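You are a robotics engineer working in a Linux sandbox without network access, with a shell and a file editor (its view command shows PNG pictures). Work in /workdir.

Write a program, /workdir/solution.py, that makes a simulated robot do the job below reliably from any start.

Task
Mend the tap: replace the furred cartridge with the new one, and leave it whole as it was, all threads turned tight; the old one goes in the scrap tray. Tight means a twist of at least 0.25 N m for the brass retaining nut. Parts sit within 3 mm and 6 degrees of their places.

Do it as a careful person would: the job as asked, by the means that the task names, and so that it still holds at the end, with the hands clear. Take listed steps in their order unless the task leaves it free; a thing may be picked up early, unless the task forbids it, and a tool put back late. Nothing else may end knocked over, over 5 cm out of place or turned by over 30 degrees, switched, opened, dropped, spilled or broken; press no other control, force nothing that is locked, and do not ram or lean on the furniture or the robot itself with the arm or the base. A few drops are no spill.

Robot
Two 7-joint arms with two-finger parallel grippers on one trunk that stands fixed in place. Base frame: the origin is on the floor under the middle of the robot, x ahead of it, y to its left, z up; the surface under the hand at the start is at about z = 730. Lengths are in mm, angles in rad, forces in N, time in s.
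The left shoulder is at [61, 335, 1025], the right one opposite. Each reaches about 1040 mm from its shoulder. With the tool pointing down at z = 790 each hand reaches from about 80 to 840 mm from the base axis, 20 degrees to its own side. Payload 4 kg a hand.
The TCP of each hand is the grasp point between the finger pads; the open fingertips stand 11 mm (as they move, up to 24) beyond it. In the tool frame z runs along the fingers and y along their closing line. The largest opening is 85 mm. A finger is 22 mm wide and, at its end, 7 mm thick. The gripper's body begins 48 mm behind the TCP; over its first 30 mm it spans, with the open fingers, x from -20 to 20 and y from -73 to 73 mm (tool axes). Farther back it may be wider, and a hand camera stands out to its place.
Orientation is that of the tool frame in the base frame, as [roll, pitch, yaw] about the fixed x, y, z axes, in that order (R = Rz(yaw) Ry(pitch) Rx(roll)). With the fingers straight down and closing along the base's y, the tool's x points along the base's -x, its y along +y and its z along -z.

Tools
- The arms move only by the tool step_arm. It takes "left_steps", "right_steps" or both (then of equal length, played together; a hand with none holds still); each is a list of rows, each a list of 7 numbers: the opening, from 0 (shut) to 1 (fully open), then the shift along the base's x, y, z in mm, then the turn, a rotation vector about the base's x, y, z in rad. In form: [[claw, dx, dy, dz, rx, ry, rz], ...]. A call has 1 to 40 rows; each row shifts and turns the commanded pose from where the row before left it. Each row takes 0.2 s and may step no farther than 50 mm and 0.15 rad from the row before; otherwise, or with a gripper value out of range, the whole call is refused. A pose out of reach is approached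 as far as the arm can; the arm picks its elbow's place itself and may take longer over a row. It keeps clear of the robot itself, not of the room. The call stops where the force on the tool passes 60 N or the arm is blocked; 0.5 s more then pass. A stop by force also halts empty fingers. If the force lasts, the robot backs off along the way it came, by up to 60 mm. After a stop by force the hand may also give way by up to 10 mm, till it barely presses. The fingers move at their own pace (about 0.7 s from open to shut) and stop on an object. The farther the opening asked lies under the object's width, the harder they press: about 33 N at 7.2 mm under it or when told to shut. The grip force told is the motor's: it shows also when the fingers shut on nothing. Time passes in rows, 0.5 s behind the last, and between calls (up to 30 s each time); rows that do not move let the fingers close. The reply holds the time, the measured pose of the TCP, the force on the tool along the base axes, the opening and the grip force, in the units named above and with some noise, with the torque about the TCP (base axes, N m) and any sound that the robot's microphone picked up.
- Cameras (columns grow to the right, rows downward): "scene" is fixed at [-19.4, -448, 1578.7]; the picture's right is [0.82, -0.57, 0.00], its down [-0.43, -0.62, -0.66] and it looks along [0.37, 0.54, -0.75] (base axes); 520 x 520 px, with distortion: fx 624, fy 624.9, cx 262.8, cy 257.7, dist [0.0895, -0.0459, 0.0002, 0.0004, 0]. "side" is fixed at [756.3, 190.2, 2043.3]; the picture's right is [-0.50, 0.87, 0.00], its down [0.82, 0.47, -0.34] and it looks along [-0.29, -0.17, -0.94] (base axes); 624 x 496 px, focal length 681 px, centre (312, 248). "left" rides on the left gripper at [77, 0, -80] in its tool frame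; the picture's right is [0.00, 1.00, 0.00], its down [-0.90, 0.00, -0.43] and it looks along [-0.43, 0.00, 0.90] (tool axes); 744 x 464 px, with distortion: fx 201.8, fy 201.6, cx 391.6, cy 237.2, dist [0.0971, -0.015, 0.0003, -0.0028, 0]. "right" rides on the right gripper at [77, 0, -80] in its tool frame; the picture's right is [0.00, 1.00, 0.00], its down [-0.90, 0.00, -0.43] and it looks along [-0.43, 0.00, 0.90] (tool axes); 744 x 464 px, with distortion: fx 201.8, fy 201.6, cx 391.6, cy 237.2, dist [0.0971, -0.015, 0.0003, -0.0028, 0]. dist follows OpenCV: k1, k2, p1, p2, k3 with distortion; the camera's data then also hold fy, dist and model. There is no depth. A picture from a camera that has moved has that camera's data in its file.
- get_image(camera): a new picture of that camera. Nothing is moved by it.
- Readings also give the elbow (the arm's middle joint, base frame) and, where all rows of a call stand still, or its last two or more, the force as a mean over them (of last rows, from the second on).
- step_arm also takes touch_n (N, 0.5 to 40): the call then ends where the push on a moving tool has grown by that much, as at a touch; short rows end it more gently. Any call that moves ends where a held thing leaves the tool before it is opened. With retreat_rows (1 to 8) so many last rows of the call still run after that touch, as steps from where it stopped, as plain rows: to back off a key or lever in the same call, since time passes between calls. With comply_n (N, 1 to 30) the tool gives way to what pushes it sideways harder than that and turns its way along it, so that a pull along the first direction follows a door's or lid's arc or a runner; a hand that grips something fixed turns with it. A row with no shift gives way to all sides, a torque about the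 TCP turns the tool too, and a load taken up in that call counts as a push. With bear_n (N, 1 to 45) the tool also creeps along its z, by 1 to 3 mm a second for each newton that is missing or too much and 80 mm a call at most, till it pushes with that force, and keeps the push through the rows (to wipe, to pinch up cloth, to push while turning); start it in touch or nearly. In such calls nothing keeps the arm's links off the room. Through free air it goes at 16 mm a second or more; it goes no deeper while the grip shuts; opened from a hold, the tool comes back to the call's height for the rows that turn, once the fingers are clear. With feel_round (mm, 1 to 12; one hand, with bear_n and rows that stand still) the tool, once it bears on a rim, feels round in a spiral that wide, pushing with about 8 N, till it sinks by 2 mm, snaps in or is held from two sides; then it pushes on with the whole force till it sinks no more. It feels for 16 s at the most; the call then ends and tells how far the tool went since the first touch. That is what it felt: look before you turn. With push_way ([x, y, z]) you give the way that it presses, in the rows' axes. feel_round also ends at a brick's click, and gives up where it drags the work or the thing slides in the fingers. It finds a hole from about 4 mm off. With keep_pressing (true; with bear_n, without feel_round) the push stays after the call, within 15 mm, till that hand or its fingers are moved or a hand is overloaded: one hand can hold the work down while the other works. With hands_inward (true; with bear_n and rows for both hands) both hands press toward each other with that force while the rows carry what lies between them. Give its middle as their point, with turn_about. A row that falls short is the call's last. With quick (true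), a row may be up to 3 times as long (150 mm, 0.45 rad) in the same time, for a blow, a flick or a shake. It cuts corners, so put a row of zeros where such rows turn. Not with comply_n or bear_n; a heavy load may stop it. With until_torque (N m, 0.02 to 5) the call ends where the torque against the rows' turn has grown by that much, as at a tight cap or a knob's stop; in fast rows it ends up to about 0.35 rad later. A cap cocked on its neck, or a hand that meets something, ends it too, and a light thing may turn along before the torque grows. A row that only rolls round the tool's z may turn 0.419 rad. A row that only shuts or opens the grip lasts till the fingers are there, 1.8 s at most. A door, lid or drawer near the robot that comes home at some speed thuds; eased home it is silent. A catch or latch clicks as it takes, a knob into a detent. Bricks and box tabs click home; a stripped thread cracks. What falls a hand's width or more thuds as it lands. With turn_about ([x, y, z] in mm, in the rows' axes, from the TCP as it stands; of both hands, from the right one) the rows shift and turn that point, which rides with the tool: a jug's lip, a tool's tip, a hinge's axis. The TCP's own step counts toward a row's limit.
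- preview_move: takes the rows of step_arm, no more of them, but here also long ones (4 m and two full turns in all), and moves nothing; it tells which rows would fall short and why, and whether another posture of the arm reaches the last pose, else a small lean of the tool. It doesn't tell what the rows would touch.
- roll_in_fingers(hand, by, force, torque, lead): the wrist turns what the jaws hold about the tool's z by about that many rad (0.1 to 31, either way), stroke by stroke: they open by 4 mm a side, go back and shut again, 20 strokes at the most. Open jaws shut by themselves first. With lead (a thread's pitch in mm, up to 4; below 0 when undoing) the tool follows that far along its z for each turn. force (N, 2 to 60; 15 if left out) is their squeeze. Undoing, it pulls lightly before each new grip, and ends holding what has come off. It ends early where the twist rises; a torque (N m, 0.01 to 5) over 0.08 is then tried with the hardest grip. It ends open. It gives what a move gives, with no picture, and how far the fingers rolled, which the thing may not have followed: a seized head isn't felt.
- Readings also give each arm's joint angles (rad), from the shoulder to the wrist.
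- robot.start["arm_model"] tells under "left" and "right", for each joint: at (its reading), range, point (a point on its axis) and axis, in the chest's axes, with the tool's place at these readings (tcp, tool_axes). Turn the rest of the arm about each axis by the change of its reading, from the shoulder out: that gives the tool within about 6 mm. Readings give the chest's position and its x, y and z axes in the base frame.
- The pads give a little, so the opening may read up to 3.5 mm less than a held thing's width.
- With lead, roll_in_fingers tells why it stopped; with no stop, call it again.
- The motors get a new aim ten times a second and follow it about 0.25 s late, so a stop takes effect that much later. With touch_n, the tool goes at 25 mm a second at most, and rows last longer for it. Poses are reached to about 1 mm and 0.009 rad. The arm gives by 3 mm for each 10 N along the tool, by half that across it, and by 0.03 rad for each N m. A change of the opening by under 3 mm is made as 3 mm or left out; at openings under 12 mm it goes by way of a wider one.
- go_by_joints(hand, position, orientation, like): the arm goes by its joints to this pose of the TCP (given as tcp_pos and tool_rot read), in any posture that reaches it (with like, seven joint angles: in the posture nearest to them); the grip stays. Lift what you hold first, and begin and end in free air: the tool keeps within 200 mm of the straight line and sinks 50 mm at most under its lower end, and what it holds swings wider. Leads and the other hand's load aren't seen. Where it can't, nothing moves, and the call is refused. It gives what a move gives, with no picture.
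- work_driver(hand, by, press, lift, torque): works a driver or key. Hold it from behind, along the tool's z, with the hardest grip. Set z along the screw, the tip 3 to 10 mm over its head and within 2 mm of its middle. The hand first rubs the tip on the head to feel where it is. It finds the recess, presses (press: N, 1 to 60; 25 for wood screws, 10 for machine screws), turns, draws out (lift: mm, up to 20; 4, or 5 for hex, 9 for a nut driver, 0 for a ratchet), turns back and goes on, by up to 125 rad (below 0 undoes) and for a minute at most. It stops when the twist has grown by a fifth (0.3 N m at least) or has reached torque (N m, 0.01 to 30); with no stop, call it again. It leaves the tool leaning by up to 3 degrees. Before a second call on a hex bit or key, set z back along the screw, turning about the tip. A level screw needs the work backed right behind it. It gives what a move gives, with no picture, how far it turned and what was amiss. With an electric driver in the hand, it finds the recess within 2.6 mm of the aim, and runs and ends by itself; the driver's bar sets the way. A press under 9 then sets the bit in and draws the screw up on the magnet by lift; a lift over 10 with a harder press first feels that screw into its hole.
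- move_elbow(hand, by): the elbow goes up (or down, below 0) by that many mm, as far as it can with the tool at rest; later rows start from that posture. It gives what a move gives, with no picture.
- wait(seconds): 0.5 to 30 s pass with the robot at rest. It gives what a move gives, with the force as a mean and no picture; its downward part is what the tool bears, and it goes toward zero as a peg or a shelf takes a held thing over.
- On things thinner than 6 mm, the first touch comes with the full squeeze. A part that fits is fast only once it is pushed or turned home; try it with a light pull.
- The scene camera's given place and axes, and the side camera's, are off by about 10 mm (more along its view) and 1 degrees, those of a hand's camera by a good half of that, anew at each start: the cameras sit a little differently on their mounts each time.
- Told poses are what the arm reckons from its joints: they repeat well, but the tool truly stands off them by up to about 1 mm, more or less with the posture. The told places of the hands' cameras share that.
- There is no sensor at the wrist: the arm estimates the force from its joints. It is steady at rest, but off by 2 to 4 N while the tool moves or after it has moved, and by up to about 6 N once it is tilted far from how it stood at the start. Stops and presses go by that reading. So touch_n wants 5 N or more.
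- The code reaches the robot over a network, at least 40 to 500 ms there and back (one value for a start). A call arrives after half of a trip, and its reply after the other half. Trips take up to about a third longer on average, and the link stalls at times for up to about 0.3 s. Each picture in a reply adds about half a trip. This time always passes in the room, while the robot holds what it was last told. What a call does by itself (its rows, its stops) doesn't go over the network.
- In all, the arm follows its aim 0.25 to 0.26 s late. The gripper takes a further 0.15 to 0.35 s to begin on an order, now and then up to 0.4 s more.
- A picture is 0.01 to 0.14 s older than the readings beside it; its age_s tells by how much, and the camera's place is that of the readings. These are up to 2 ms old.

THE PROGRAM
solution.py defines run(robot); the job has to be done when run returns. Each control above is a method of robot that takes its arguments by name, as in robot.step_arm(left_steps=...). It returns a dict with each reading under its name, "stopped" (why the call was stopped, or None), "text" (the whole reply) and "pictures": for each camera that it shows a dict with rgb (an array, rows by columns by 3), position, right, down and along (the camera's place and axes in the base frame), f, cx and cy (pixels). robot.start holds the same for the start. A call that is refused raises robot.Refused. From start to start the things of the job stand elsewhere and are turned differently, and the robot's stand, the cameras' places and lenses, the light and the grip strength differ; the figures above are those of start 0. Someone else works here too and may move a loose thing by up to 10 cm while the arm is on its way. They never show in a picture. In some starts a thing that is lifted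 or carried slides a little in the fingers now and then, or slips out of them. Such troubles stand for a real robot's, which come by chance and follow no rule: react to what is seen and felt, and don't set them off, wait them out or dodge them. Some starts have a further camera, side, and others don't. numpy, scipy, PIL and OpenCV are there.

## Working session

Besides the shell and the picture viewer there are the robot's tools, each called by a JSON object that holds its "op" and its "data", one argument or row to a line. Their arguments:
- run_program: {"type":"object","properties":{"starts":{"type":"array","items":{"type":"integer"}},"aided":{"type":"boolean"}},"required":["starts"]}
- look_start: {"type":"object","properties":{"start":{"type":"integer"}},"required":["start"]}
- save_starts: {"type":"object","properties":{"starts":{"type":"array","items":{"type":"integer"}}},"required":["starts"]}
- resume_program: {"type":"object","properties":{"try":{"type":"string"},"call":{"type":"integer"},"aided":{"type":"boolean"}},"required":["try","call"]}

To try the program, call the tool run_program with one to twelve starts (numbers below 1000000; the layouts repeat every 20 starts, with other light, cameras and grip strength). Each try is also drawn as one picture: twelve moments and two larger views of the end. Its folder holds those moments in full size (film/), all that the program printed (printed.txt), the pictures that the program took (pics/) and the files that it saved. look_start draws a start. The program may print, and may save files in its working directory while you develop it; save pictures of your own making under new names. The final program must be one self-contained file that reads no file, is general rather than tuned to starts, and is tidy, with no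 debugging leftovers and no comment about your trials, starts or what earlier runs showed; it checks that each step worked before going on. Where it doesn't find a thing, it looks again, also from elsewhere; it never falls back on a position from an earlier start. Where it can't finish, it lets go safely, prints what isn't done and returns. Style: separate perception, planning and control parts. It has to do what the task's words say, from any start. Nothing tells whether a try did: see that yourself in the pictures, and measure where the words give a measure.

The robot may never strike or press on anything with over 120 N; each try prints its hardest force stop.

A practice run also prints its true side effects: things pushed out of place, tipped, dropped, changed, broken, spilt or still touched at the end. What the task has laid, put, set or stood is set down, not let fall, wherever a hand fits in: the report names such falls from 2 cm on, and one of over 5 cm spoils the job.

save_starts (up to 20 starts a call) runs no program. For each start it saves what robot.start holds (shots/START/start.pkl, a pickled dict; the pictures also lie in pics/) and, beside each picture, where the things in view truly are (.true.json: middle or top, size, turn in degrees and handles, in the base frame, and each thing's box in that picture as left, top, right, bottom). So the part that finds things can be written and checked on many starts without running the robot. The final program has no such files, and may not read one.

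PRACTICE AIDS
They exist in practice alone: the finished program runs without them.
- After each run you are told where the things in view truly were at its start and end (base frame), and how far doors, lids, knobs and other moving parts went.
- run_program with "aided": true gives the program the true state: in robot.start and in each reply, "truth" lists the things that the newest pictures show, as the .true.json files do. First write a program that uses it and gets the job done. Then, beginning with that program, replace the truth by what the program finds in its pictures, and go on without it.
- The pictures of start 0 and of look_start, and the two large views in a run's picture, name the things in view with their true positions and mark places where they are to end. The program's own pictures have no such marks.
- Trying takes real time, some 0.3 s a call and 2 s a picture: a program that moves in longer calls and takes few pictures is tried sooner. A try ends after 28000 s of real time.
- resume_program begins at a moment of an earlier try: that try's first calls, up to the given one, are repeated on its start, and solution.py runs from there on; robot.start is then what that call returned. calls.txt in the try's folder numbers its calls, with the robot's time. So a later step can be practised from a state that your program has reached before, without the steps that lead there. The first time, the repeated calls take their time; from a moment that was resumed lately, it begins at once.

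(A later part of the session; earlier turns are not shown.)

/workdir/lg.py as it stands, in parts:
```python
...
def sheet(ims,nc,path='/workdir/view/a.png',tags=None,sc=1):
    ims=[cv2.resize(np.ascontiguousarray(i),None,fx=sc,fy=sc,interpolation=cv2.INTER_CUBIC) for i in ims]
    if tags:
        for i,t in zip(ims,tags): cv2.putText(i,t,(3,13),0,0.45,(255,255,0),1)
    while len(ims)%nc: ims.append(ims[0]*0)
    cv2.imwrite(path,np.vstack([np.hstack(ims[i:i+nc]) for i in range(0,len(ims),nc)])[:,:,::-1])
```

View /workdir/runs/016_start6/film.png

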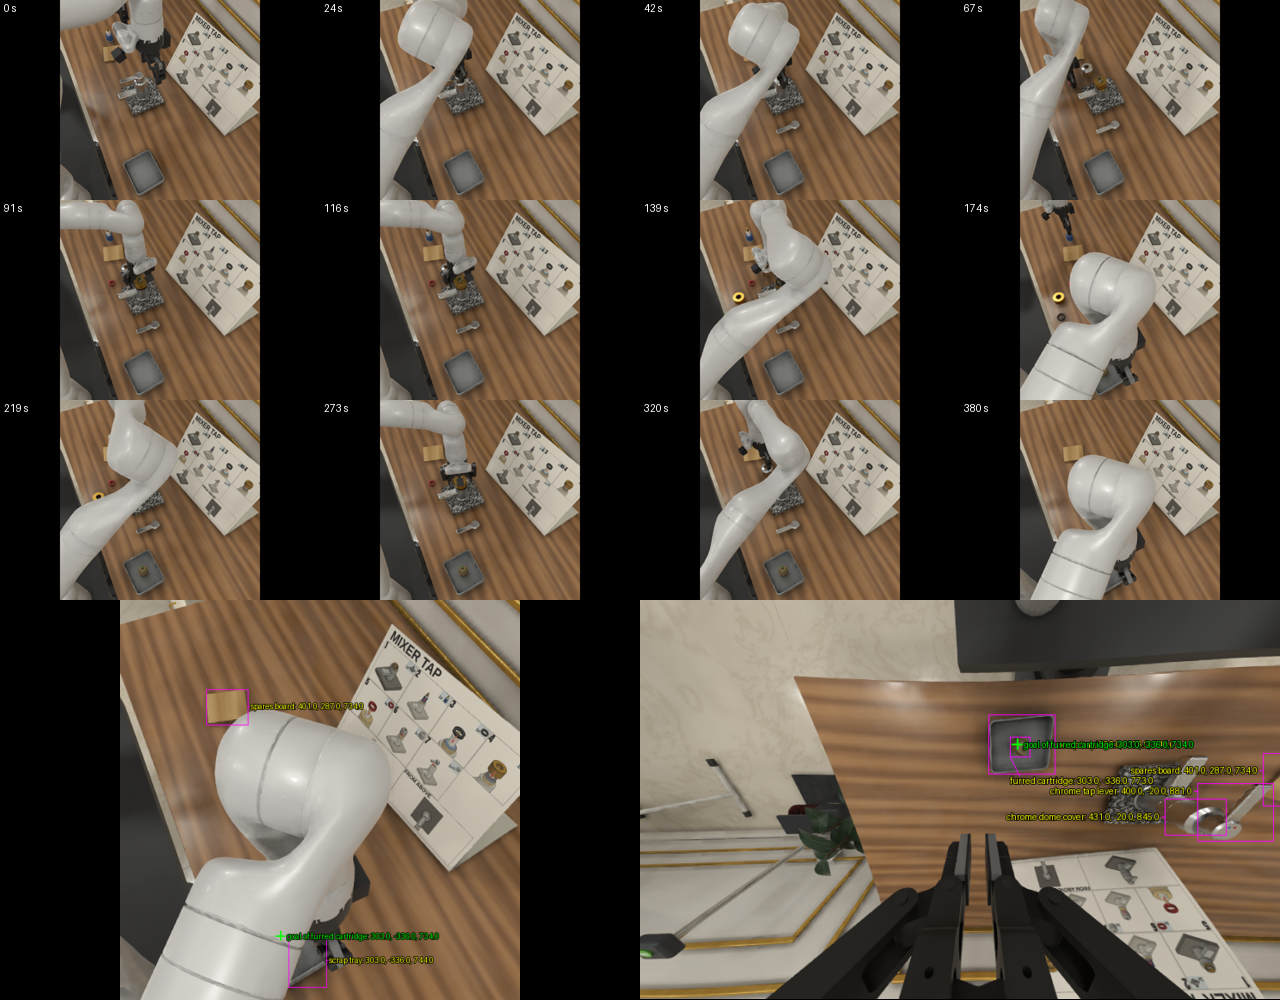

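```bash
cd /workdir; head -c 1500 runs/016_start2/calls.txt; python3 - <<'E'
import pickle,numpy as np
s=pickle.load(open('shots/0/start.pkl','rb'))
print(s.keys())
for h in ('left','right'):
    m=s['arm_model'][h]; print(h, m if not isinstance(m,dict) else {k:v for k,v in m.items()})
print({k:(v if k!='rgb' else v.shape) for k,v in s['pictures']['right'].items()})
L=pickle.load(open('runs/016_start2/log.pkl','rb'))
for tag,r in L[:60]:
    if 'right_joint angles' in r: print(tag[:14],r['right_tcp_pos'],r['right_joint angles'],r['right_elbow'])
E
```

```text
1 4.1 s step_arm
2 4.5 s get_image
3 6.2 s step_arm
4 6.5 s get_image
5 9.1 s step_arm
6 9.4 s get_image
7 11.6 s step_arm
8 11.9 s get_image
9 14.5 s step_arm
10 14.9 s get_image
11 17.5 s step_arm
12 17.8 s get_image
13 21.9 s step_arm
14 23.1 s step_arm
15 23.5 s get_image
16 24.9 s step_arm
17 25.9 s step_arm
18 27.0 s step_arm
19 29.1 s step_arm
20 30.2 s step_arm
21 31.2 s step_arm
22 32.3 s step_arm
23 34.1 s step_arm
24 34.4 s get_image
25 37.2 s step_arm
26 39.0 s step_arm
27 40.7 s step_arm
28 42.0 s step_arm
29 42.3 s get_image
30 44.7 s step_arm
31 45.0 s get_image
32 47.4 s step_arm
33 48.5 s step_arm
34 49.7 s step_arm
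35 51.8 s step_arm
36 52.9 s step_arm
37 54.0 s step_arm
38 55.8 s step_arm
39 57.4 s step_arm
40 57.7 s get_image
41 59.4 s step_arm
42 61.4 s step_arm
43 62.8 s step_arm
44 63.9 s step_arm
45 64.2 s get_image
46 65.9 s step_arm
47 66.2 s get_image
48 68.6 s step_arm
49 69.6 s step_arm
50 70.7 s step_arm
51 73.0 s step_arm
52 74.5 s step_arm
53 74.9 s get_image
54 77.6 s step_arm
55 79.5 s step_arm
56 80.9 s step_arm
57 82.3 s step_arm
58 82.7 s get_image
59 85.0 s step_arm
60 85.4 s get_image
61 87.2 s step_arm
62 88.2 s step_arm
63 89.2 s step_arm
64 94.5 s step_arm
65 96.7 s step_arm
66 102.5 s step_arm
67 104.0 s step_arm
68 109.8 s step_arm
69 112.0 s step_arm
70 117.9 s step_arm
71 119.4 s step_arm
72 125.2 s step_arm
73 127.4 s step_arm
74 133.3 s step_arm
75 134.9 s step_arm
76 140.8 s step_arm
77 143.0 s step_arm
78 148.9 s step_arm
79 1dict_keys(['stopped', 'text', 'time_s', 'left_tcp_pos', 'left_tool_rot', 'left_ft_force', 'left_wrist_torque', 'left_opening', 'left_grasp_force', 'left_joint angles', 'left_elbow', 'right_tcp_pos', 'right_tool_rot', 'right_ft_force', 'right_wrist_torque', 'right_opening', 'right_grasp_force', 'right_joint angles', 'right_elbow', 'chest position', 'chest axes', 'pictures', 'arm_model'])
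left {'at': [0.12165, 0.30229, -0.48922, 1.29957, 0.13579, 1.57307, 2.54521], 'range': [[-3.05433, 3.05433], [-2.19911, 2.19911], [-3.05433, 3.05433], [0.03491, 2.53073], [-3.05433, 3.05433], [-2.04204, 2.04204], [-3.05433, 3.05433]], 'point': [[60.0, 330.0, -128.4], [60.7, 335.3, 0.0], [123.6, 334.1, 200.8], [182.3, 321.2, 402.6], [351.7, 199.7, 404.0], [439.6, 140.5, 404.3], [439.1, 139.7, 236.8]], 'axis': [[0.0, 0.0, -1.0], [0.1214, 0.9926, 0.0], [0.2955, -0.0361, 0.9546], [0.5525, 0.8217, -0.1399], [0.8301, -0.5577, 0.0026], [0.5577, 0.8301, -0.0047], [-0.0024, -0.004, -1.0]], 'slides': [False, False, False, False, False, False, False], 'tcp': [438.7, 139.1, 94.8], 'tool_axes': [[-1.0, -0.0048, 0.0024], [-0.0048, 1.0, -0.004], [-0.0024, -0.004, -1.0]]}
right {'at': [-0.57683, 0.36565, -1.27322, 1.55422, 0.34924, 1.48074, 2.43229], 'range': [[-3.05433, 3.05433], [-2.19911, 2.19911], [-3.05433, 3.05433], [0.03491, 2.53073], [-3.05433, 3.05433], [-2.04204, 2.04204], [-3.05433, 3.05433]], 'point': [[60.0, -330.0, -128.4], [57.1, -334.5, 0.0], [116.6, -380.9, 196.5], [175.9, -417.2, 395.1], [329.7, -277.4, 378.7], [409.7, -208.5, 369.2], [409.5, -208.2, 201.8]], 'axis': [[0.0, 0.0, 1.0], [0.5454, 0.8382, 0.0], [-0.2997, 0.195, -0.9339], [-0.5885, 0.7327, 0.3418], [-0.7558, -0.6487, 0.0893], [-0.6512, 0.7589, 0.001], [0.0002, -0.0011, 1.0]], 'slides': [False, False, False, False, False, False, False], 'tcp': [409.5, -208.0, 59.7], 'tool_axes': [[-1.0, 0.0001, 0.0002], [0.0001, 1.0, 0.0011], [-0.0002, 0.0011, -1.0]]}
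{'position': array([ 333.2, -207.8, 1164.3]), 'right': array([4.e-04, 1.e+00, 1.e-03]), 'down': array([ 9.023e-01, -8.000e-04,  4.312e-01]), 'along': array([ 4.312e-01,  8.000e-04, -9.023e-01]), 'f': 201.8, 'cx': 391.6, 'cy': 237.2, 'fy': 201.6, 'dist': array([ 0.0971, -0.015 ,  0.0003, -0.0028,  0.    ]), 'model': 'radial', 'age_s': 0.033, 'rgb': (464, 744, 3)}
start [435.4, -325.7, 1088.9] [2.122, -0.611, 1.431, 1.583, 0.607, 1.639, 2.468] [193.0, -526.0, 1373.0]
 [435.5, -325.8, 1088.9] [2.124, -0.613, 1.433, 1.583, 0.607, 1.639, 2.468] [194.0, -526.0, 1373.0]
 [471.2, -219.8, 1079.1] [2.538, -0.627, 1.646, 1.457, 0.627, 1.62, 2.302] [266.0, -457.0, 1369.0]
 [531.2, -70.5, 1001.4] [3.06, -0.846, 1.894, 1.232, 0.791, 1.564, 2.117] [371.0, -342.0, 1308.0]
 [531.2, -69.3, 924.6] [3.046, -0.925, 1.941, 1.381, 0.859, 1.398, 2.046] [392.2, -347.9, 1283.0]
 [530.9, -69.2, 924.5] [3.063, -0.895, 2.002, 1.375, 0.81, 1.372, 0.504] [385.1, -340.9, 1292.1]
 [530.9, -69.0, 924.7] [3.063, -0.901, 1.998, 1.372, 0.812, 1.379, -1.066] [386.2, -340.9, 1291.1]
 [531.1, -69.3, 924.7] [3.011, -1.21, 1.473, 1.382, 1.229, 1.721, 1.848] [450.0, -370.0, 1178.9]
take chrome ta [531.2, -69.6, 930.4] [3.018, -1.199, 1.475, 1.368, 1.222, 1.735, 1.85] [447.9, -366.8, 1183.0]
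take chrome ta [530.7, -70.5, 906.9] [3.011, -1.239, 1.482, 1.407, 1.255, 1.71, 1.829] [454.1, -370.9, 1168.0]
take chrome ta [530.9, -70.2, 900.5] [3.002, -1.248, 1.485, 1.422, 1.262, 1.693, 1.813] [455.0, -373.9, 1164.1]
take chrome ta [530.8, -69.3, 893.6] [3.012, -1.257, 1.496, 1.422, 1.271, 1.693, 1.827] [455.8, -370.1, 1160.9]
take chrome ta [530.9, -69.4, 894.0] [3.012, -1.257, 1.496, 1.422, 1.271, 1.693, 1.827] [455.8, -370.1, 1160.9]
take chrome ta [530.9, -69.4, 894.0] [3.012, -1.257, 1.496, 1.422, 1.271, 1.693, 1.827] [455.8, -370.1, 1160.9]
take chrome ta [530.9, -69.4, 894.0] [3.012, -1.257, 1.496, 1.422, 1.271, 1.693, 1.827] [455.8, -370.1, 1160.9]
take chrome ta [531.3, -69.5, 902.5] [3.012, -1.244, 1.489, 1.412, 1.262, 1.703, 1.833] [455.1, -370.1, 1166.0]
take chrome ta [531.0, -70.7, 912.1] [3.012, -1.229, 1.482, 1.4, 1.25, 1.716, 1.84] [452.8, -369.1, 1171.9]
take chrome ta [520.9, -229.8, 764.4] [2.616, -1.473, 1.564, 1.789, 1.471, 1.559, 1.878] [428.0, -529.1, 1071.8]
take chrome ta [521.4, -229.8, 755.7] [2.618, -1.485, 1.58, 1.791, 1.487, 1.546, 1.876] [428.0, -529.0, 1066.9]
take chrome ta [521.4, -229.8, 755.7] [2.618, -1.485, 1.58, 1.791, 1.487, 1.546, 1.876] [428.0, -529.0, 1066.9]
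take chrome ta [520.6, -229.6, 805.6] [2.616, -1.4, 1.515, 1.77, 1.391, 1.592, 1.892] [423.1, -528.1, 1103.1]
take chrome do [530.5, -70.0, 930.0] [3.014, -1.204, 1.468, 1.37, 1.222, 1.735, 1.85] [448.8, -368.1, 1182.0]
take chrome do [531.7, -70.0, 874.7] [2.997, -1.278, 1.52, 1.459, 1.288, 1.646, 1.806] [458.0, -375.9, 1152.8]
take chrome do [531.1, -69.7, 867.4] [3.004, -1.288, 1.531, 1.452, 1.29, 1.646, 1.808] [459.9, -374.0, 1147.8]
take chrome do [531.1, -70.5, 859.3] [2.997, -1.297, 1.538, 1.475, 1.304, 1.627, 1.799] [460.9, -377.0, 1144.1]
take chrome do [530.8, -69.6, 859.5] [2.998, -1.297, 1.538, 1.471, 1.304, 1.627, 1.801] [460.9, -375.9, 1143.9]
take chrome do [530.8, -69.6, 859.5] [2.998, -1.297, 1.538, 1.471, 1.304, 1.627, 1.801] [461.1, -376.0, 1144.8]
take chrome do [530.8, -69.6, 859.5] [2.998, -1.297, 1.538, 1.471, 1.302, 1.627, 1.799] [461.1, -376.0, 1144.8]
take chrome do [530.9, -70.6, 866.0] [2.997, -1.288, 1.532, 1.466, 1.295, 1.635, 1.805] [460.0, -375.9, 1148.1]
take chrome do [530.4, -69.8, 926.4] [3.012, -1.208, 1.471, 1.382, 1.229, 1.728, 1.845] [449.1, -369.1, 1180.0]
take chrome do [497.7, -39.7, 926.4] [3.063, -1.119, 1.581, 1.433, 1.124, 1.62, 1.78] [435.9, -348.0, 1214.0]
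take chrome do [498.3, -40.0, 909.9] [3.06, -1.141, 1.595, 1.457, 1.143, 1.593, 1.766] [440.0, -349.2, 1206.0]
take chrome do [498.2, -39.9, 909.9] [3.06, -1.141, 1.595, 1.457, 1.143, 1.593, 1.766] [440.0, -349.2, 1206.0]
take chrome do [496.2, -37.5, 908.0] [3.058, -1.152, 1.581, 1.468, 1.154, 1.592, 1.744] [441.1, -349.9, 1201.9]
take red limit [496.2, -38.6, 918.4] [3.06, -1.122, 1.593, 1.452, 1.124, 1.593, 1.772] [436.0, -348.8, 1212.8]
take red limit [530.4, -69.9, 892.2] [3.004, -1.173, 1.621, 1.429, 1.173, 1.58, 1.861] [443.0, -371.1, 1193.0]
take red limit [531.6, -69.5, 883.2] [3.004, -1.187, 1.632, 1.438, 1.183, 1.567, 1.857] [446.0, -371.0, 1188.0]
take red limit [530.7, -70.7, 875.8] [2.998, -1.194, 1.639, 1.452, 1.192, 1.553, 1.84] [446.8, -373.2, 1185.0]
take red limit [530.7, -70.2, 876.7] [2.998, -1.194, 1.637, 1.452, 1.19, 1.553, 1.84] [447.1, -373.1, 1185.9]
take red limit [530.5, -71.8, 913.3] [3.002, -1.143, 1.606, 1.403, 1.147, 1.611, 1.869] [438.0, -371.0, 1205.1]
take red limit [391.5, -179.7, 764.8] [2.719, -1.274, 1.709, 2.162, 1.395, 1.292, 1.449] [431.2, -481.8, 1154.1]
take red limit [390.9, -179.7, 755.7] [2.726, -1.29, 1.73, 2.166, 1.421, 1.283, 1.436] [432.9, -480.7, 1147.1]
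take red limit [391.0, -179.9, 755.7] [2.724, -1.29, 1.73, 2.166, 1.421, 1.283, 1.436] [432.9, -480.7, 1147.1]
take red limit [391.0, -180.0, 805.7] [2.698, -1.199, 1.623, 2.138, 1.279, 1.328, 1.492] [416.9, -486.1, 1183.9]
take brass ret [531.1, -69.8, 928.8] [3.011, -1.117, 1.611, 1.361, 1.108, 1.63, 1.909] [434.1, -366.9, 1214.8]
```

```bash
cd /workdir; python3 - <<'E'
import pickle,numpy as np
for i in range(20):
    s=pickle.load(open(f'shots/{i}/start.pkl','rb'))
    print(i,np.round(s['left_tcp_pos']).astype(int),np.round(s['left_joint angles'],1),'|',np.round(s['right_tcp_pos']).astype(int),np.round(s['right_joint angles'],1),s['chest position'], s['pictures']['right']['rgb'].shape, s['pictures']['right']['f'])
E
python3 - <<'E'
import pickle,numpy as np
for run in ('016_start6','016_start8'):
  L=pickle.load(open(f'/workdir/runs/{run}/log.pkl','rb'))
  print(run)
  for tag,r in L:
    if tag.startswith('pic') and 'reading' in r:
        h=list(r['pictures'])[0]
        if h!='scene' and any(k in tag for k in('ontap','parked','before','seated')): print(tag[4:24].ljust(20),np.round(r['reading'][h+'_tcp_pos']).astype(int),np.round(r['reading'][h+'_joint angles'],2),np.round(r['reading'][h+'_elbow']).astype(int))
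  break
E
```

```text
0 [ 439  139 1120] [ 0.1  0.3 -0.5  1.3  0.1  1.6  2.5] | [ 410 -208 1084] [-0.6  0.4 -1.3  1.6  0.3  1.5  2.4] [0.0, -0.0, 1024.8] (464, 744, 3) 201.8
1 [ 440  134 1094] [ 0.1  0.3 -0.6  1.4  0.2  1.5  2.5] | [ 458 -292 1088] [-0.7  0.5 -1.4  1.5  0.5  1.6  2.5] [0.1, 0.1, 1024.6] (464, 744, 3) 201.8
2 [ 441  128 1042] [-0.   0.4 -0.8  1.5  0.3  1.4  2.4] | [ 435 -326 1089] [ 2.1 -0.6  1.4  1.6  0.6  1.6  2.5] [-0.1, 0.0, 1024.8] (464, 744, 3) 201.8
3 [ 436  144 1101] [ 0.   0.3 -0.6  1.4  0.2  1.5  2.5] | [ 434 -152 1057] [-0.1  0.3 -0.7  1.5  0.2  1.4  2.5] [-0.0, -0.0, 1024.6] (464, 744, 3) 201.8
4 [ 446  112 1060] [ 0.   0.4 -0.7  1.4  0.3  1.4  2.4] | [ 449 -306 1072] [-0.8  0.6 -1.5  1.5  0.6  1.6  2.5] [0.0, 0.2, 1024.8] (464, 744, 3) 201.8
5 [ 448  104 1099] [ 0.2  0.4 -0.4  1.3  0.2  1.5  2.5] | [ 512 -336 1021] [-0.7  0.6 -1.2  1.5  0.6  1.4  2.6] [-0.1, -0.2, 1024.8] (464, 744, 3) 201.8
6 [ 439  138 1048] [ 0.   0.3 -0.6  1.5  0.2  1.4  2.5] | [ 423 -179 1099] [-0.3  0.3 -1.   1.4  0.3  1.5  2.5] [-0.1, 0.0, 1024.8] (464, 744, 3) 201.8
7 [ 514  360 1050] [ 0.4  0.4  0.7  1.4 -0.2  1.4 -2.8] | [ 438 -142 1122] [ 0.1  0.3 -0.5  1.3  0.2  1.6  2.5] [-0.1, 0.1, 1024.9] (464, 744, 3) 201.8
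8 [ 488  238 1066] [-0.3  0.4 -0.8  1.4  0.3  1.4  2.7] | [ 432 -158 1118] [-0.1  0.3 -0.7  1.3  0.2  1.6  2.5] [0.1, -0.1, 1024.8] (464, 744, 3) 201.8
9 [ 541   50 1096] [ 0.4  0.6 -0.4  0.8  0.2  1.7  2.5] | [ 402 -365 1089] [ 1.9 -0.6  1.3  1.7  0.6  1.6  2.5] [0.1, -0.0, 1025.0] (464, 744, 3) 201.8
10 [ 438  139 1081] [ 0.   0.3 -0.6  1.4  0.2  1.5  2.5] | [ 492 -231 1057] [-0.5  0.6 -1.2  1.4  0.5  1.5  2.4] [0.1, 0.0, 1025.0] (464, 744, 3) 201.8
11 [ 414  200 1092] [-0.5  0.3 -1.2  1.5  0.3  1.5  2.5] | [ 474 -266 1091] [-0.6  0.5 -1.3  1.4  0.5  1.6  2.5] [-0.1, -0.1, 1024.9] (464, 744, 3) 201.8
12 [ 486  242 1042] [-0.1  0.3 -0.4  1.5  0.1  1.3  2.8] | [ 429 -165 1079] [-0.2  0.3 -0.8  1.5  0.2  1.4  2.5] [0.0, 0.0, 1024.6] (464, 744, 3) 201.8
13 [ 448  104 1039] [ 0.2  0.4 -0.6  1.4  0.2  1.4  2.4] | [ 535 -414 1046] [ 0.4  0.5  1.   1.3 -0.4  1.5 -2.6] [0.0, 0.2, 1024.8] (464, 744, 3) 201.8
14 [ 454   66 1075] [ 0.4  0.4 -0.3  1.3  0.1  1.5  2.4] | [ 412 -354 1092] [ 2.  -0.6  1.3  1.6  0.6  1.7  2.5] [-0.1, 0.0, 1024.8] (464, 744, 3) 201.8
15 [ 534   98 1023] [ 0.2  0.6 -0.5  1.2  0.3  1.4  2.5] | [ 444 -315 1108] [-0.9  0.5 -1.5  1.4  0.5  1.7  2.5] [0.1, 0.1, 1024.7] (464, 744, 3) 201.8
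16 [ 455   65 1118] [ 0.5  0.4 -0.2  1.1  0.1  1.6  2.5] | [ 474 -266 1034] [-0.6  0.6 -1.3  1.5  0.5  1.4  2.5] [-0.2, -0.1, 1024.8] (464, 744, 3) 201.8
17 [ 487  241 1034] [-0.1  0.3 -0.4  1.5  0.1  1.3  2.8] | [ 452  -80 1120] [ 0.4  0.4 -0.3  1.2  0.1  1.6  2.5] [-0.1, -0.1, 1024.9] (464, 744, 3) 201.8
18 [ 420  188 1106] [-0.5  0.4 -1.3  1.4  0.4  1.6  2.4] | [ 406 -216 1086] [-0.6  0.4 -1.3  1.6  0.3  1.5  2.5] [0.2, 0.2, 1024.9] (464, 744, 3) 201.8
19 [ 433  156 1125] [ 0.1  0.3 -0.5  1.3  0.1  1.6  2.6] | [ 406 -216 1102] [-0.6  0.3 -1.3  1.5  0.3  1.5  2.5] [-0.0, -0.1, 1024.7] (464, 744, 3) 201.8
016_start6
ontap chrome tap lev [430 -20 930] [ 0.19  0.67 -0.85  1.54  0.53  1.17  2.  ] [ 314 -288 1358]
parked chrome tap le [ 421 -180  806] [-0.11  0.7  -0.74  2.    0.72  0.72  2.07] [ 326 -367 1349]
ontap chrome dome co [430 -20 930] [ 0.19  0.68 -0.86  1.53  0.54  1.18  2.  ] [ 317 -288 1356]
parked chrome dome c [421 140 818] [ 0.59  1.   -0.71  1.22  0.64  1.14  1.81] [ 357 -141 1256]
ontap red limiter ri [431 -20 930] [ 0.2   0.66 -0.83  1.54  0.52  1.17  2.02] [ 312 -287 1359]
parked red limiter r [330 110 805] [ 0.62  0.88 -0.69  1.56  0.65  0.94  1.62] [ 324 -148 1297]
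ontap brass retainin [431 -20 929] [ 0.2   0.66 -0.82  1.54  0.51  1.16  2.02] [ 311 -286 1359]
parked brass retaini [250  50 808] [ 0.46  0.91 -1.05  1.88  0.97  0.98  1.17] [ 357 -191 1289]
ontap black pressure [431 -19 930] [ 0.06  0.86 -1.24  1.52  0.83  1.36  1.77] [ 376 -321 1303]
parked black pressur [231 -40 805] [ 0.32  0.79 -1.06  2.17  1.01  0.82  1.1 ] [ 342 -246 1326]
ontap furred cartrid [431 -20 930] [ 0.05  0.86 -1.24  1.53  0.82  1.35  1.78] [ 376 -322 1303]
parked furred cartri [ 303 -336  850] [-1.01  0.83 -1.54  2.4   1.03  1.04  1.91] [ 213 -594 1315]
before new cartridge [419 387 845] [-0.92  0.8  -1.2   2.04  0.93  1.    2.37] [ 233  572 1322]
seated new cartridge [430 -19 931] [ 0.21  0.81 -1.05  1.44  0.71  1.3   1.83] [ 356  276 1319]
before black pressur [231 -40 805] [ 0.37  0.74 -0.98  2.17  0.95  0.76  1.14] [ 324 -237 1339]
seated black pressur [431 -20 930] [ 0.08  0.81 -1.14  1.53  0.75  1.3   1.82] [ 360 -315 1320]
before brass retaini [252  50 807] [ 0.5   0.86 -0.97  1.88  0.9   0.92  1.23] [ 340 -186 1304]
seated brass retaini [431 -21 930] [ 0.02  1.03 -1.5   1.52  1.03  1.54  1.62] [ 418 -333 1246]
before red limiter r [332 110 805] [ 0.42  1.2  -1.3   1.54  1.17  1.33  1.29] [ 420 -182 1185]
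seated red limiter r [431 -19 930] [ 0.03  1.02 -1.48  1.52  1.01  1.52  1.64] [ 414 -332 1252]
before chrome dome c [421 140 818] [ 0.43  1.25 -1.29  1.22  1.17  1.43  1.56] [ 425 -174 1165]
seated chrome dome c [431 -20 930] [ 0.02  1.   -1.45  1.53  0.99  1.49  1.65] [ 410 -333 1258]
before chrome tap le [ 420 -180  806] [-0.38  1.14 -1.41  1.99  1.23  1.26  1.62] [ 409 -481 1206]
seated chrome tap le [432 -20 930] [ 0.02  0.98 -1.42  1.53  0.97  1.47  1.66] [ 405 -333 1265]
```

```bash
cd /workdir; cat > exp1.py <<'E'
import numpy as np, pickle
from scipy.spatial.transform import Rotation as Rot
DOWN = np.array([[-1.,0,0],[0,1,0],[0,0,-1]])
def Rz(a): return Rot.from_rotvec([0,0,a]).as_matrix()
def run(robot):
    for h,sg in (('right',-1),('left',1)):
        R=Rz(np.pi)@DOWN
        try:
            r=robot.go_by_joints(hand=h,position=[450,sg*335,1060],orientation=list(map(float,Rot.from_matrix(R).as_euler('xyz'))),like=[0,0.3,0,1.5,0,1.35,0])
            print(r['time_s'],r[h+'_tcp_pos'],r[h+'_tool_rot'],r[h+'_joint angles'],r['stopped'])
        except robot.Refused as e: print('refused',e); return
    h='right'; cmd=np.array([450.,-335,1060]); 
    def by(d,n=1,tag='',w=(0,0,0),**kw):
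        nonlocal cmd
        r=robot.step_arm(right_steps=[[0.6,*[float(v)/n for v in d],*[float(v)/n for v in w]]]*n,**kw); cmd=cmd+d
        e=Rot.from_matrix(Rot.from_euler('xyz',r[h+'_tool_rot']).as_matrix()@R.T).as_rotvec()
        print(tag,d,np.round(np.array(r[h+'_tcp_pos'])-cmd,1),np.round(e*1000).astype(int),r[h+'_ft_force'],'t',r['time_s'],r[h+'_joint angles'] if n>5 else '')
        return r
    r=by([30,315,-60],8)
    for k in range(3): by([0,0,0])
    for k in range(5): by([0,0,-5],2)
    for k in range(4): by([0,0,-1.5],1)
    for k in range(4): by([0.3,0,0],1)
    for k in range(4): by([0,0.3,0],1)
    for k in range(3): by([0,-0.5,0],1)
    for k in range(3):
        by([0,0,20],2); by([0,0,-20],4)
    for k in range(3):
        by([0,0,20],2); by([0,0,-20],7,touch_n=7)
    for k in range(2):
        by([-100,-100,0],6); by([100,100,0],6); by([0,0,-10],3); by([0,0,10],3)
    for k in range(2):
        r=robot.wait(seconds=2); print('wait',np.round(np.array(r[h+'_tcp_pos'])-cmd,1))
    by([0,0,0],6,w=(0,0,2.3)); by([0,0,0],11,w=(0,0,-4.2));by([0,0,0],11,w=(0,0,4.2)); by([0,0,0],6,w=(0,0,-2.3))
    print(robot.preview_move(right_steps=[[0.6,400,0,0,0,0,0],[0.6,-400,0,0,0,0,0]]))
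    print(robot.preview_move(right_steps=[[0.6,100,0,0,0,0,0]]))
E
cp exp1.py solution.py
```

```text
(no output)
```

{"op": "run_program", "data": {
  "starts": [2],
  "aided": true
}}

```text
start 2: the program ran to its end; ended at 98 s after 54 calls; force stops 0; side effects: none; picture: runs/017_start2/film.png
truly, at the start (base frame, mm): new cartridge middle [367.0, 184.0, 769.0], turned 95.0 degrees; chrome dome cover middle [531.0, -70.0, 845.0], turned -90.0 degrees; chrome tap lever middle [500.0, -70.0, 881.0], turned -90.0 degrees; scrap tray top [505.0, -385.0, 734.0], turned -85.0 degrees; spares board middle [499.0, 164.0, 734.0], turned -71.0 degrees; mixer tap body middle [515.0, -70.0, 783.0], turned -90.0 degrees; scrap tray middle [505.0, -385.0, 744.0], turned -85.0 degrees
truly, at the end (base frame, mm): new cartridge middle [367.0, 184.0, 769.0], turned 95.0 degrees; chrome dome cover middle [531.0, -70.0, 845.0], turned -90.0 degrees; chrome tap lever middle [500.0, -70.0, 881.0], turned -90.0 degrees; scrap tray top [505.0, -385.0, 734.0], turned -85.0 degrees; mixer tap body middle [515.0, -70.0, 783.0], turned -90.0 degrees; spares board middle [499.0, 164.0, 734.0], turned -71.0 degrees; mixer tap leaflet middle [817.0, -116.0, 863.0], turned -78.0 degrees; scrap tray middle [505.0, -385.0, 744.0], turned -85.0 degrees
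 1, 2 (row 1: joint 4 at its end (1 is at the shoulder); short by 201.0 mm and 0.0 rad; another posture of the arm reaches the last pose)', 'truth': [{'name': 'new cartridge', 'centre': [367.0, 184.0, 769.0], 'size': [35.0, 35.0, 79.0], 'yaw': 95.0, 'tilt': 0, 'foot_top_z': [730.0, 809.0]}, {'name': 'chrome dome cover', 'centre': [531.0, -70.0, 845.0], 'size': [58.0, 58.0, 45.0], 'yaw': -90.0, 'tilt': 0, 'foot_top_z': [822.0, 867.0]}, {'name': 'chrome tap lever', 'centre': [500.0, -70.0, 881.0], 'size': [38.0, 101.0, 26.0], 'yaw': -90.0, 'tilt': 0, 'foot_top_z': [868.0, 894.0]}, {'name': 'scrap tray', 'top': [505.0, -385.0, 734.0], 'size': [120.0, 100.0], 'yaw': -85.0}, {'name': 'mixer tap body', 'centre': [515.0, -70.0, 783.0], 'size': [150.0, 182.0, 105.0], 'yaw': -90.0, 'tilt': 0, 'foot_top_z': [730.0, 835.0]}, {'name': 'spares board', 'centre': [499.0, 164.0, 734.0], 'size': [100.0, 100.0, 8.0], 'yaw': -71.0, 'tilt': 0, 'foot_top_z': [730.0, 738.0]}, {'name': 'mixer tap leaflet', 'centre': [817.0, -116.0, 863.0], 'size': [420.0, 193.0, 265.0], 'yaw': -78.0, 'tilt': 0, 'foot_top_z': [730.0, 995.0]}, {'name': 'scrap tray', 'centre': [505.0, -385.0, 744.0], 'size': [130.0, 110.0, 28.0], 'yaw': -85.0, 'tilt': 0, 'foot_top_z': [730.0, 758.0]}], 'pictures': {}}
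{'stopped': None, 'text': 'every row is in reach', 'every row is in reach': '', 'truth': [{'name': 'new cartridge', 'centre': [367.0, 184.0, 769.0], 'size': [35.0, 35.0, 79.0], 'yaw': 95.0, 'tilt': 0, 'foot_top_z': [730.0, 809.0]}, {'name': 'chrome dome cover', 'centre': [531.0, -70.0, 845.0], 'size': [58.0, 58.0, 45.0], 'yaw': -90.0, 'tilt': 0, 'foot_top_z': [822.0, 867.0]}, {'name': 'chrome tap lever', 'centre': [500.0, -70.0, 881.0], 'size': [38.0, 101.0, 26.0], 'yaw': -90.0, 'tilt': 0, 'foot_top_z': [868.0, 894.0]}, {'name': 'scrap tray', 'top': [505.0, -385.0, 734.0], 'size': [120.0, 100.0], 'yaw': -85.0}, {'name': 'mixer tap body', 'centre': [515.0, -70.0, 783.0], 'size': [150.0, 182.0, 105.0], 'yaw': -90.0, 'tilt': 0, 'foot_top_z': [730.0, 835.0]}, {'name': 'spares board', 'centre': [499.0, 164.0, 734.0], 'size': [100.0, 100.0, 8.0], 'yaw': -71.0, 'tilt': 0, 'foot_top_z': [730.0, 738.0]}, {'name': 'mixer tap leaflet', 'centre': [817.0, -116.0, 863.0], 'size': [420.0, 193.0, 265.0], 'yaw': -78.0, 'tilt': 0, 'foot_top_z': [730.0, 995.0]}, {'name': 'scrap tray', 'centre': [505.0, -385.0, 744.0], 'size': [130.0, 110.0, 28.0], 'yaw': -85.0, 'tilt': 0, 'foot_top_z': [730.0, 758.0]}], 'pictures': {}}
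```

```bash
cd /workdir; cut -c1-170 runs/017_start2/printed.txt
```

```text
8.0 [450.2, -335.1, 1060.1] [3.138, 0.002, -0.002] [-0.019, 0.201, -0.007, 1.588, 0.005, 1.356, 0.01] None
15.9 [450.2, 334.8, 1060.5] [3.142, 0.002, 0.0] [-0.066, 0.202, -0.065, 1.583, 0.014, 1.358, 0.002] None
 [30, 315, -60] [ 1.  -0.8 -0.1] [-4  2 -2] [1.0, -1.0, -0.4] t 19.1 [0.531, 0.555, -0.18, 1.262, 0.099, 1.337, -0.709]
 [0, 0, 0] [-0.2  0.6  0.3] [-4  2  0] [0.8, -1.2, -0.3] t 20.8 
 [0, 0, 0] [0.  0.5 0.3] [-4  2  0] [0.7, -1.3, -0.5] t 21.9 
 [0, 0, 0] [0.  0.5 0.3] [-4  2  0] [0.7, -1.3, -0.3] t 22.9 
 [0, 0, -5] [0.9 0.4 0. ] [-4  2 -2] [-0.2, -0.3, 0.6] t 24.1 
 [0, 0, -5] [ 0.5  0.6 -0.3] [-4  2  0] [-0.6, -0.7, 0.9] t 25.4 
 [0, 0, -5] [0.7 0.5 0. ] [-4  2  0] [-0.7, -0.8, 1.5] t 26.6 
 [0, 0, -5] [0.5 0.7 0.5] [-4  2  0] [-1.1, -0.4, 0.8] t 27.9 
 [0, 0, -5] [0.2 0.1 0.2] [-4  2  0] [0.5, -0.6, 1.7] t 29.1 
 [0, 0, -1.5] [ 0.4  0.3 -0.1] [-4  2  0] [-0.2, -0.4, 1.4] t 30.2 
 [0, 0, -1.5] [0.2 0.4 0.3] [-4  2  0] [-0.2, -0.8, 1.7] t 31.2 
 [0, 0, -1.5] [ 0.3  0.6 -0.1] [-4  2  0] [-0.3, -0.4, 1.7] t 32.3 
 [0, 0, -1.5] [0.  0.5 0.3] [-4  2  0] [0.1, -1.0, 1.2] t 33.3 
 [0.3, 0, 0] [-0.3  0.5  0.3] [-4  2  0] [0.1, -1.1, 1.1] t 34.4 
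 [0.3, 0, 0] [0.9 0.2 0.3] [-4  2 -2] [0.4, -1.2, 1.0] t 35.5 
 [0.3, 0, 0] [0.4 0.3 0.3] [-4  2  0] [0.6, -1.1, 1.2] t 36.5 
 [0.3, 0, 0] [0.1 0.3 0.3] [-4  2  0] [0.5, -1.3, 1.2] t 37.5 
 [0, 0.3, 0] [0.1 0.  0.3] [-4  2  0] [0.5, -1.3, 1.0] t 38.6 
 [0, 0.3, 0] [ 0.1 -0.3  0.3] [-4  2  0] [0.4, -1.5, 1.1] t 39.6 
 [0, 0.3, 0] [0.2 0.6 0.3] [-4  2  0] [0.0, -1.2, 0.8] t 40.6 
 [0, 0.3, 0] [0.2 0.2 0.3] [-4  2  0] [0.4, -1.4, 0.5] t 41.6 
 [0, -0.5, 0] [0.2 0.7 0.3] [-4  2  0] [0.2, -1.3, 0.7] t 42.6 
 [0, -0.5, 0] [0.1 0.1 0.4] [-4  2 -2] [0.5, -0.6, 0.4] t 43.7 
 [0, -0.5, 0] [0.1 0.7 0.5] [-4  2  0] [0.6, -0.6, 0.5] t 44.7 
 [0, 0, 20] [0.1 0.4 0.3] [-4  2 -2] [0.5, -1.2, -1.3] t 45.9 
 [0, 0, -20] [0.2 0.6 0.1] [-4  2  0] [0.3, -1.1, 1.5] t 47.5 
 [0, 0, 20] [ 0.8 -0.   0.1] [-4  0 -2] [1.1, -1.9, -1.8] t 48.8 
 [0, 0, -20] [1.2 0.2 0.1] [-4  2 -2] [-1.2, -0.2, 0.6] t 50.5 
 [0, 0, 20] [ 0.3 -0.  -0.1] [-4  2  0] [1.1, -1.2, -1.3] t 51.7 
 [0, 0, -20] [0.8 0.2 0.1] [-4  2  0] [-0.1, -0.7, 1.7] t 53.4 
 [0, 0, 20] [-0.   0.1  0.1] [-4  2  0] [0.9, -1.1, -1.0] t 54.6 
 [0, 0, -20] [ 0.5  0.1 -0.4] [-4  2  0] [0.2, -0.7, 1.6] t 56.8 [0.534, 0.578, -0.169, 1.325, 0.099, 1.25, -0.709]
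 [0, 0, 20] [ 0.1 -0.1 -0.5] [-4  2  0] [0.6, 0.1, -1.0] t 58.0 
 [0, 0, -20] [ 0.5  0.2 -0.4] [-4  2  0] [-0.4, -0.6, 1.2] t 60.3 [0.536, 0.578, -0.168, 1.326, 0.098, 1.25, -0.709]
 [0, 0, 20] [-0.  -0.  -0.6] [-4  0  0] [0.0, 0.0, -1.8] t 61.5 
 [0, 0, -20] [ 0.4  0.4 -1. ] [-4  2  0] [0.1, -1.1, 0.8] t 63.8 [0.538, 0.579, -0.166, 1.325, 0.098, 1.248, -0.709]
 [-100, -100, 0] [-0.1 -0.4 -0.8] [-2 -2 -2] [1.2, -0.5, 0.6] t 65.9 [0.433, 0.271, -0.182, 1.815, 0.058, 1.061, -0.635]
 [100, 100, 0] [ 0.7  0.8 -1.1] [-5  2  0] [-0.8, -0.9, -0.3] t 67.9 [0.539, 0.579, -0.162, 1.323, 0.096, 1.25, -0.707]
 [0, 0, -10] [ 0.1  0.5 -1. ] [-4  2  0] [0.4, -0.1, 1.8] t 69.3 
 [0, 0, 10] [-0.   0.5 -0.8] [-4  0  0] [-0.5, 0.1, -1.3] t 70.8 
 [-100, -100, 0] [-0.4 -0.5 -0.5] [-2 -2 -2] [0.1, -0.7, 0.1] t 72.8 [0.436, 0.269, -0.176, 1.813, 0.056, 1.063, -0.634]
 [100, 100, 0] [ 0.2  1.  -1.1] [-6  3  0] [-1.8, -1.0, -1.1] t 74.9 [0.543, 0.579, -0.159, 1.323, 0.094, 1.251, -0.705]
 [0, 0, -10] [ 0.8  0.3 -0.9] [-4  2  0] [0.4, -0.8, 0.5] t 76.3 
 [0, 0, 10] [ 0.3  0.1 -0.5] [-4  0  0] [0.9, -0.8, -0.8] t 77.7 
wait [ 0.1 -0.  -0.9]
wait [ 0.1 -0.  -0.9]
 [0, 0, 0] [ 0.6 -0.2 -0.8] [   5   -1 2302] [-0.2, -0.3, 0.3] t 86.2 [0.072, 0.873, -1.223, 1.309, 0.805, 1.484, 1.084]
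 [0, 0, 0] [ 0.1  0.1 -0.5] [    2    -3 -1907] [-0.1, -1.0, -0.5] t 90.3 [1.271, 0.873, 1.363, 1.367, -0.848, 1.543, -1.897]
 [0, 0, 0] [ 0.8 -0.1 -0.6] [  -3   -8 2304] [-0.7, -0.7, -0.8] t 94.4 [0.063, 0.887, -1.257, 1.314, 0.834, 1.494, 1.066]
 [0, 0, 0] [ 0.8  0.7 -0.8] [ 1  2 -1] [-0.3, -0.7, 0.1] t 97.1 [0.955, 0.604, 0.565, 1.346, -0.323, 1.285, -0.377]
{'stopped': None, 'text': 'right hand would fall short: row 1, 2 (row 1: joint 4 at its end (1 is at the shoulder); short by 201.0 mm and 0.0 rad; another posture of the 
{'stopped': None, 'text': 'every row is in reach', 'every row is in reach': '', 'truth': [{'name': 'new cartridge', 'centre': [367.0, 184.0, 769.0], 'size': [35.0, 35.0, 
```

```bash
cd /workdir; cat > exp2.py <<'E'
import numpy as np, pickle
from scipy.spatial.transform import Rotation as Rot
DOWN = np.array([[-1.,0,0],[0,1,0],[0,0,-1]])
def Rz(a): return Rot.from_rotvec([0,0,a]).as_matrix()
def run(robot):
    LOG=[]
    R=Rz(np.pi)@DOWN
    for h,sg in (('right',-1),('left',1)):
        r=robot.go_by_joints(hand=h,position=[480,sg*335,1080],orientation=list(map(float,Rot.from_matrix(R).as_euler('xyz'))),like=[0,0.3,0,1.5,0,1.35,0])
        p=robot.get_image(camera=h); LOG.append(('ready',None,r,p))
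    h='right'; cmd=np.array([480.,-335,1080]); 
    def by(d,n=1,tag='',w=(0,0,0),pic=True,**kw):
        nonlocal cmd
        r=robot.step_arm(right_steps=[[1.0,*[float(v)/n for v in d],*[float(v)/n for v in w]]]*n,**kw); cmd=cmd+d
        if pic: LOG.append((tag,cmd.copy(),r,robot.get_image(camera=h)))
    by(np.array([531,-70,1000])-cmd,9,'high')
    by([0,0,-70],3,'low')
    by([0,0,0],1,'still')
    for k in range(7): by([0.3,0,0],1,'x')
    for k in range(7): by([0,0.3,0],1,'y')
    for k in range(4): by([0,-0.5,0],1,'-y')
    for k in range(4): by([-0.5,0,0],1,'-x')
    for k in range(6): by([0,0,-2.5],2,'z')
    for k in range(3):
        by([-60,-60,30],3,pic=False); by([60,60,0],3,pic=False); by([0,0,-30],3,'back')
    pickle.dump(LOG,open('log.pkl','wb'))
E
cp exp2.py solution.py
```

```text
(no output)
```

{"op": "run_program", "data": {
  "starts": [2],
  "aided": true
}}

```text
start 2: the program ran to its end; ended at 83 s after 78 calls; force stops 0; side effects: none; picture: runs/018_start2/film.png
truly, at the start (base frame, mm): new cartridge middle [367.0, 184.0, 769.0], turned 95.0 degrees; chrome dome cover middle [531.0, -70.0, 845.0], turned -90.0 degrees; chrome tap lever middle [500.0, -70.0, 881.0], turned -90.0 degrees; scrap tray top [505.0, -385.0, 734.0], turned -85.0 degrees; spares board middle [499.0, 164.0, 734.0], turned -71.0 degrees; mixer tap body middle [515.0, -70.0, 783.0], turned -90.0 degrees; scrap tray middle [505.0, -385.0, 744.0], turned -85.0 degrees
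truly, at the end (base frame, mm): new cartridge middle [367.0, 184.0, 769.0], turned 95.0 degrees; chrome dome cover middle [531.0, -70.0, 845.0], turned -90.0 degrees; chrome tap lever middle [500.0, -70.0, 881.0], turned -90.0 degrees; scrap tray top [505.0, -385.0, 734.0], turned -85.0 degrees; mixer tap body middle [515.0, -70.0, 783.0], turned -90.0 degrees; spares board middle [499.0, 164.0, 734.0], turned -71.0 degrees; mixer tap leaflet middle [817.0, -116.0, 863.0], turned -78.0 degrees; scrap tray middle [505.0, -385.0, 744.0], turned -85.0 degrees
```

```bash
cd /workdir; python3 - <<'E'
import pickle,numpy as np,cv2,lg
L=pickle.load(open('runs/018_start2/log.pkl','rb'))
ims=[list(p['pictures'].values())[0]['rgb'] for t,c,r,p in L]
lg.sheet([ims[0],ims[1],ims[2],ims[3]],2)
E
```

```text
(no output)
```

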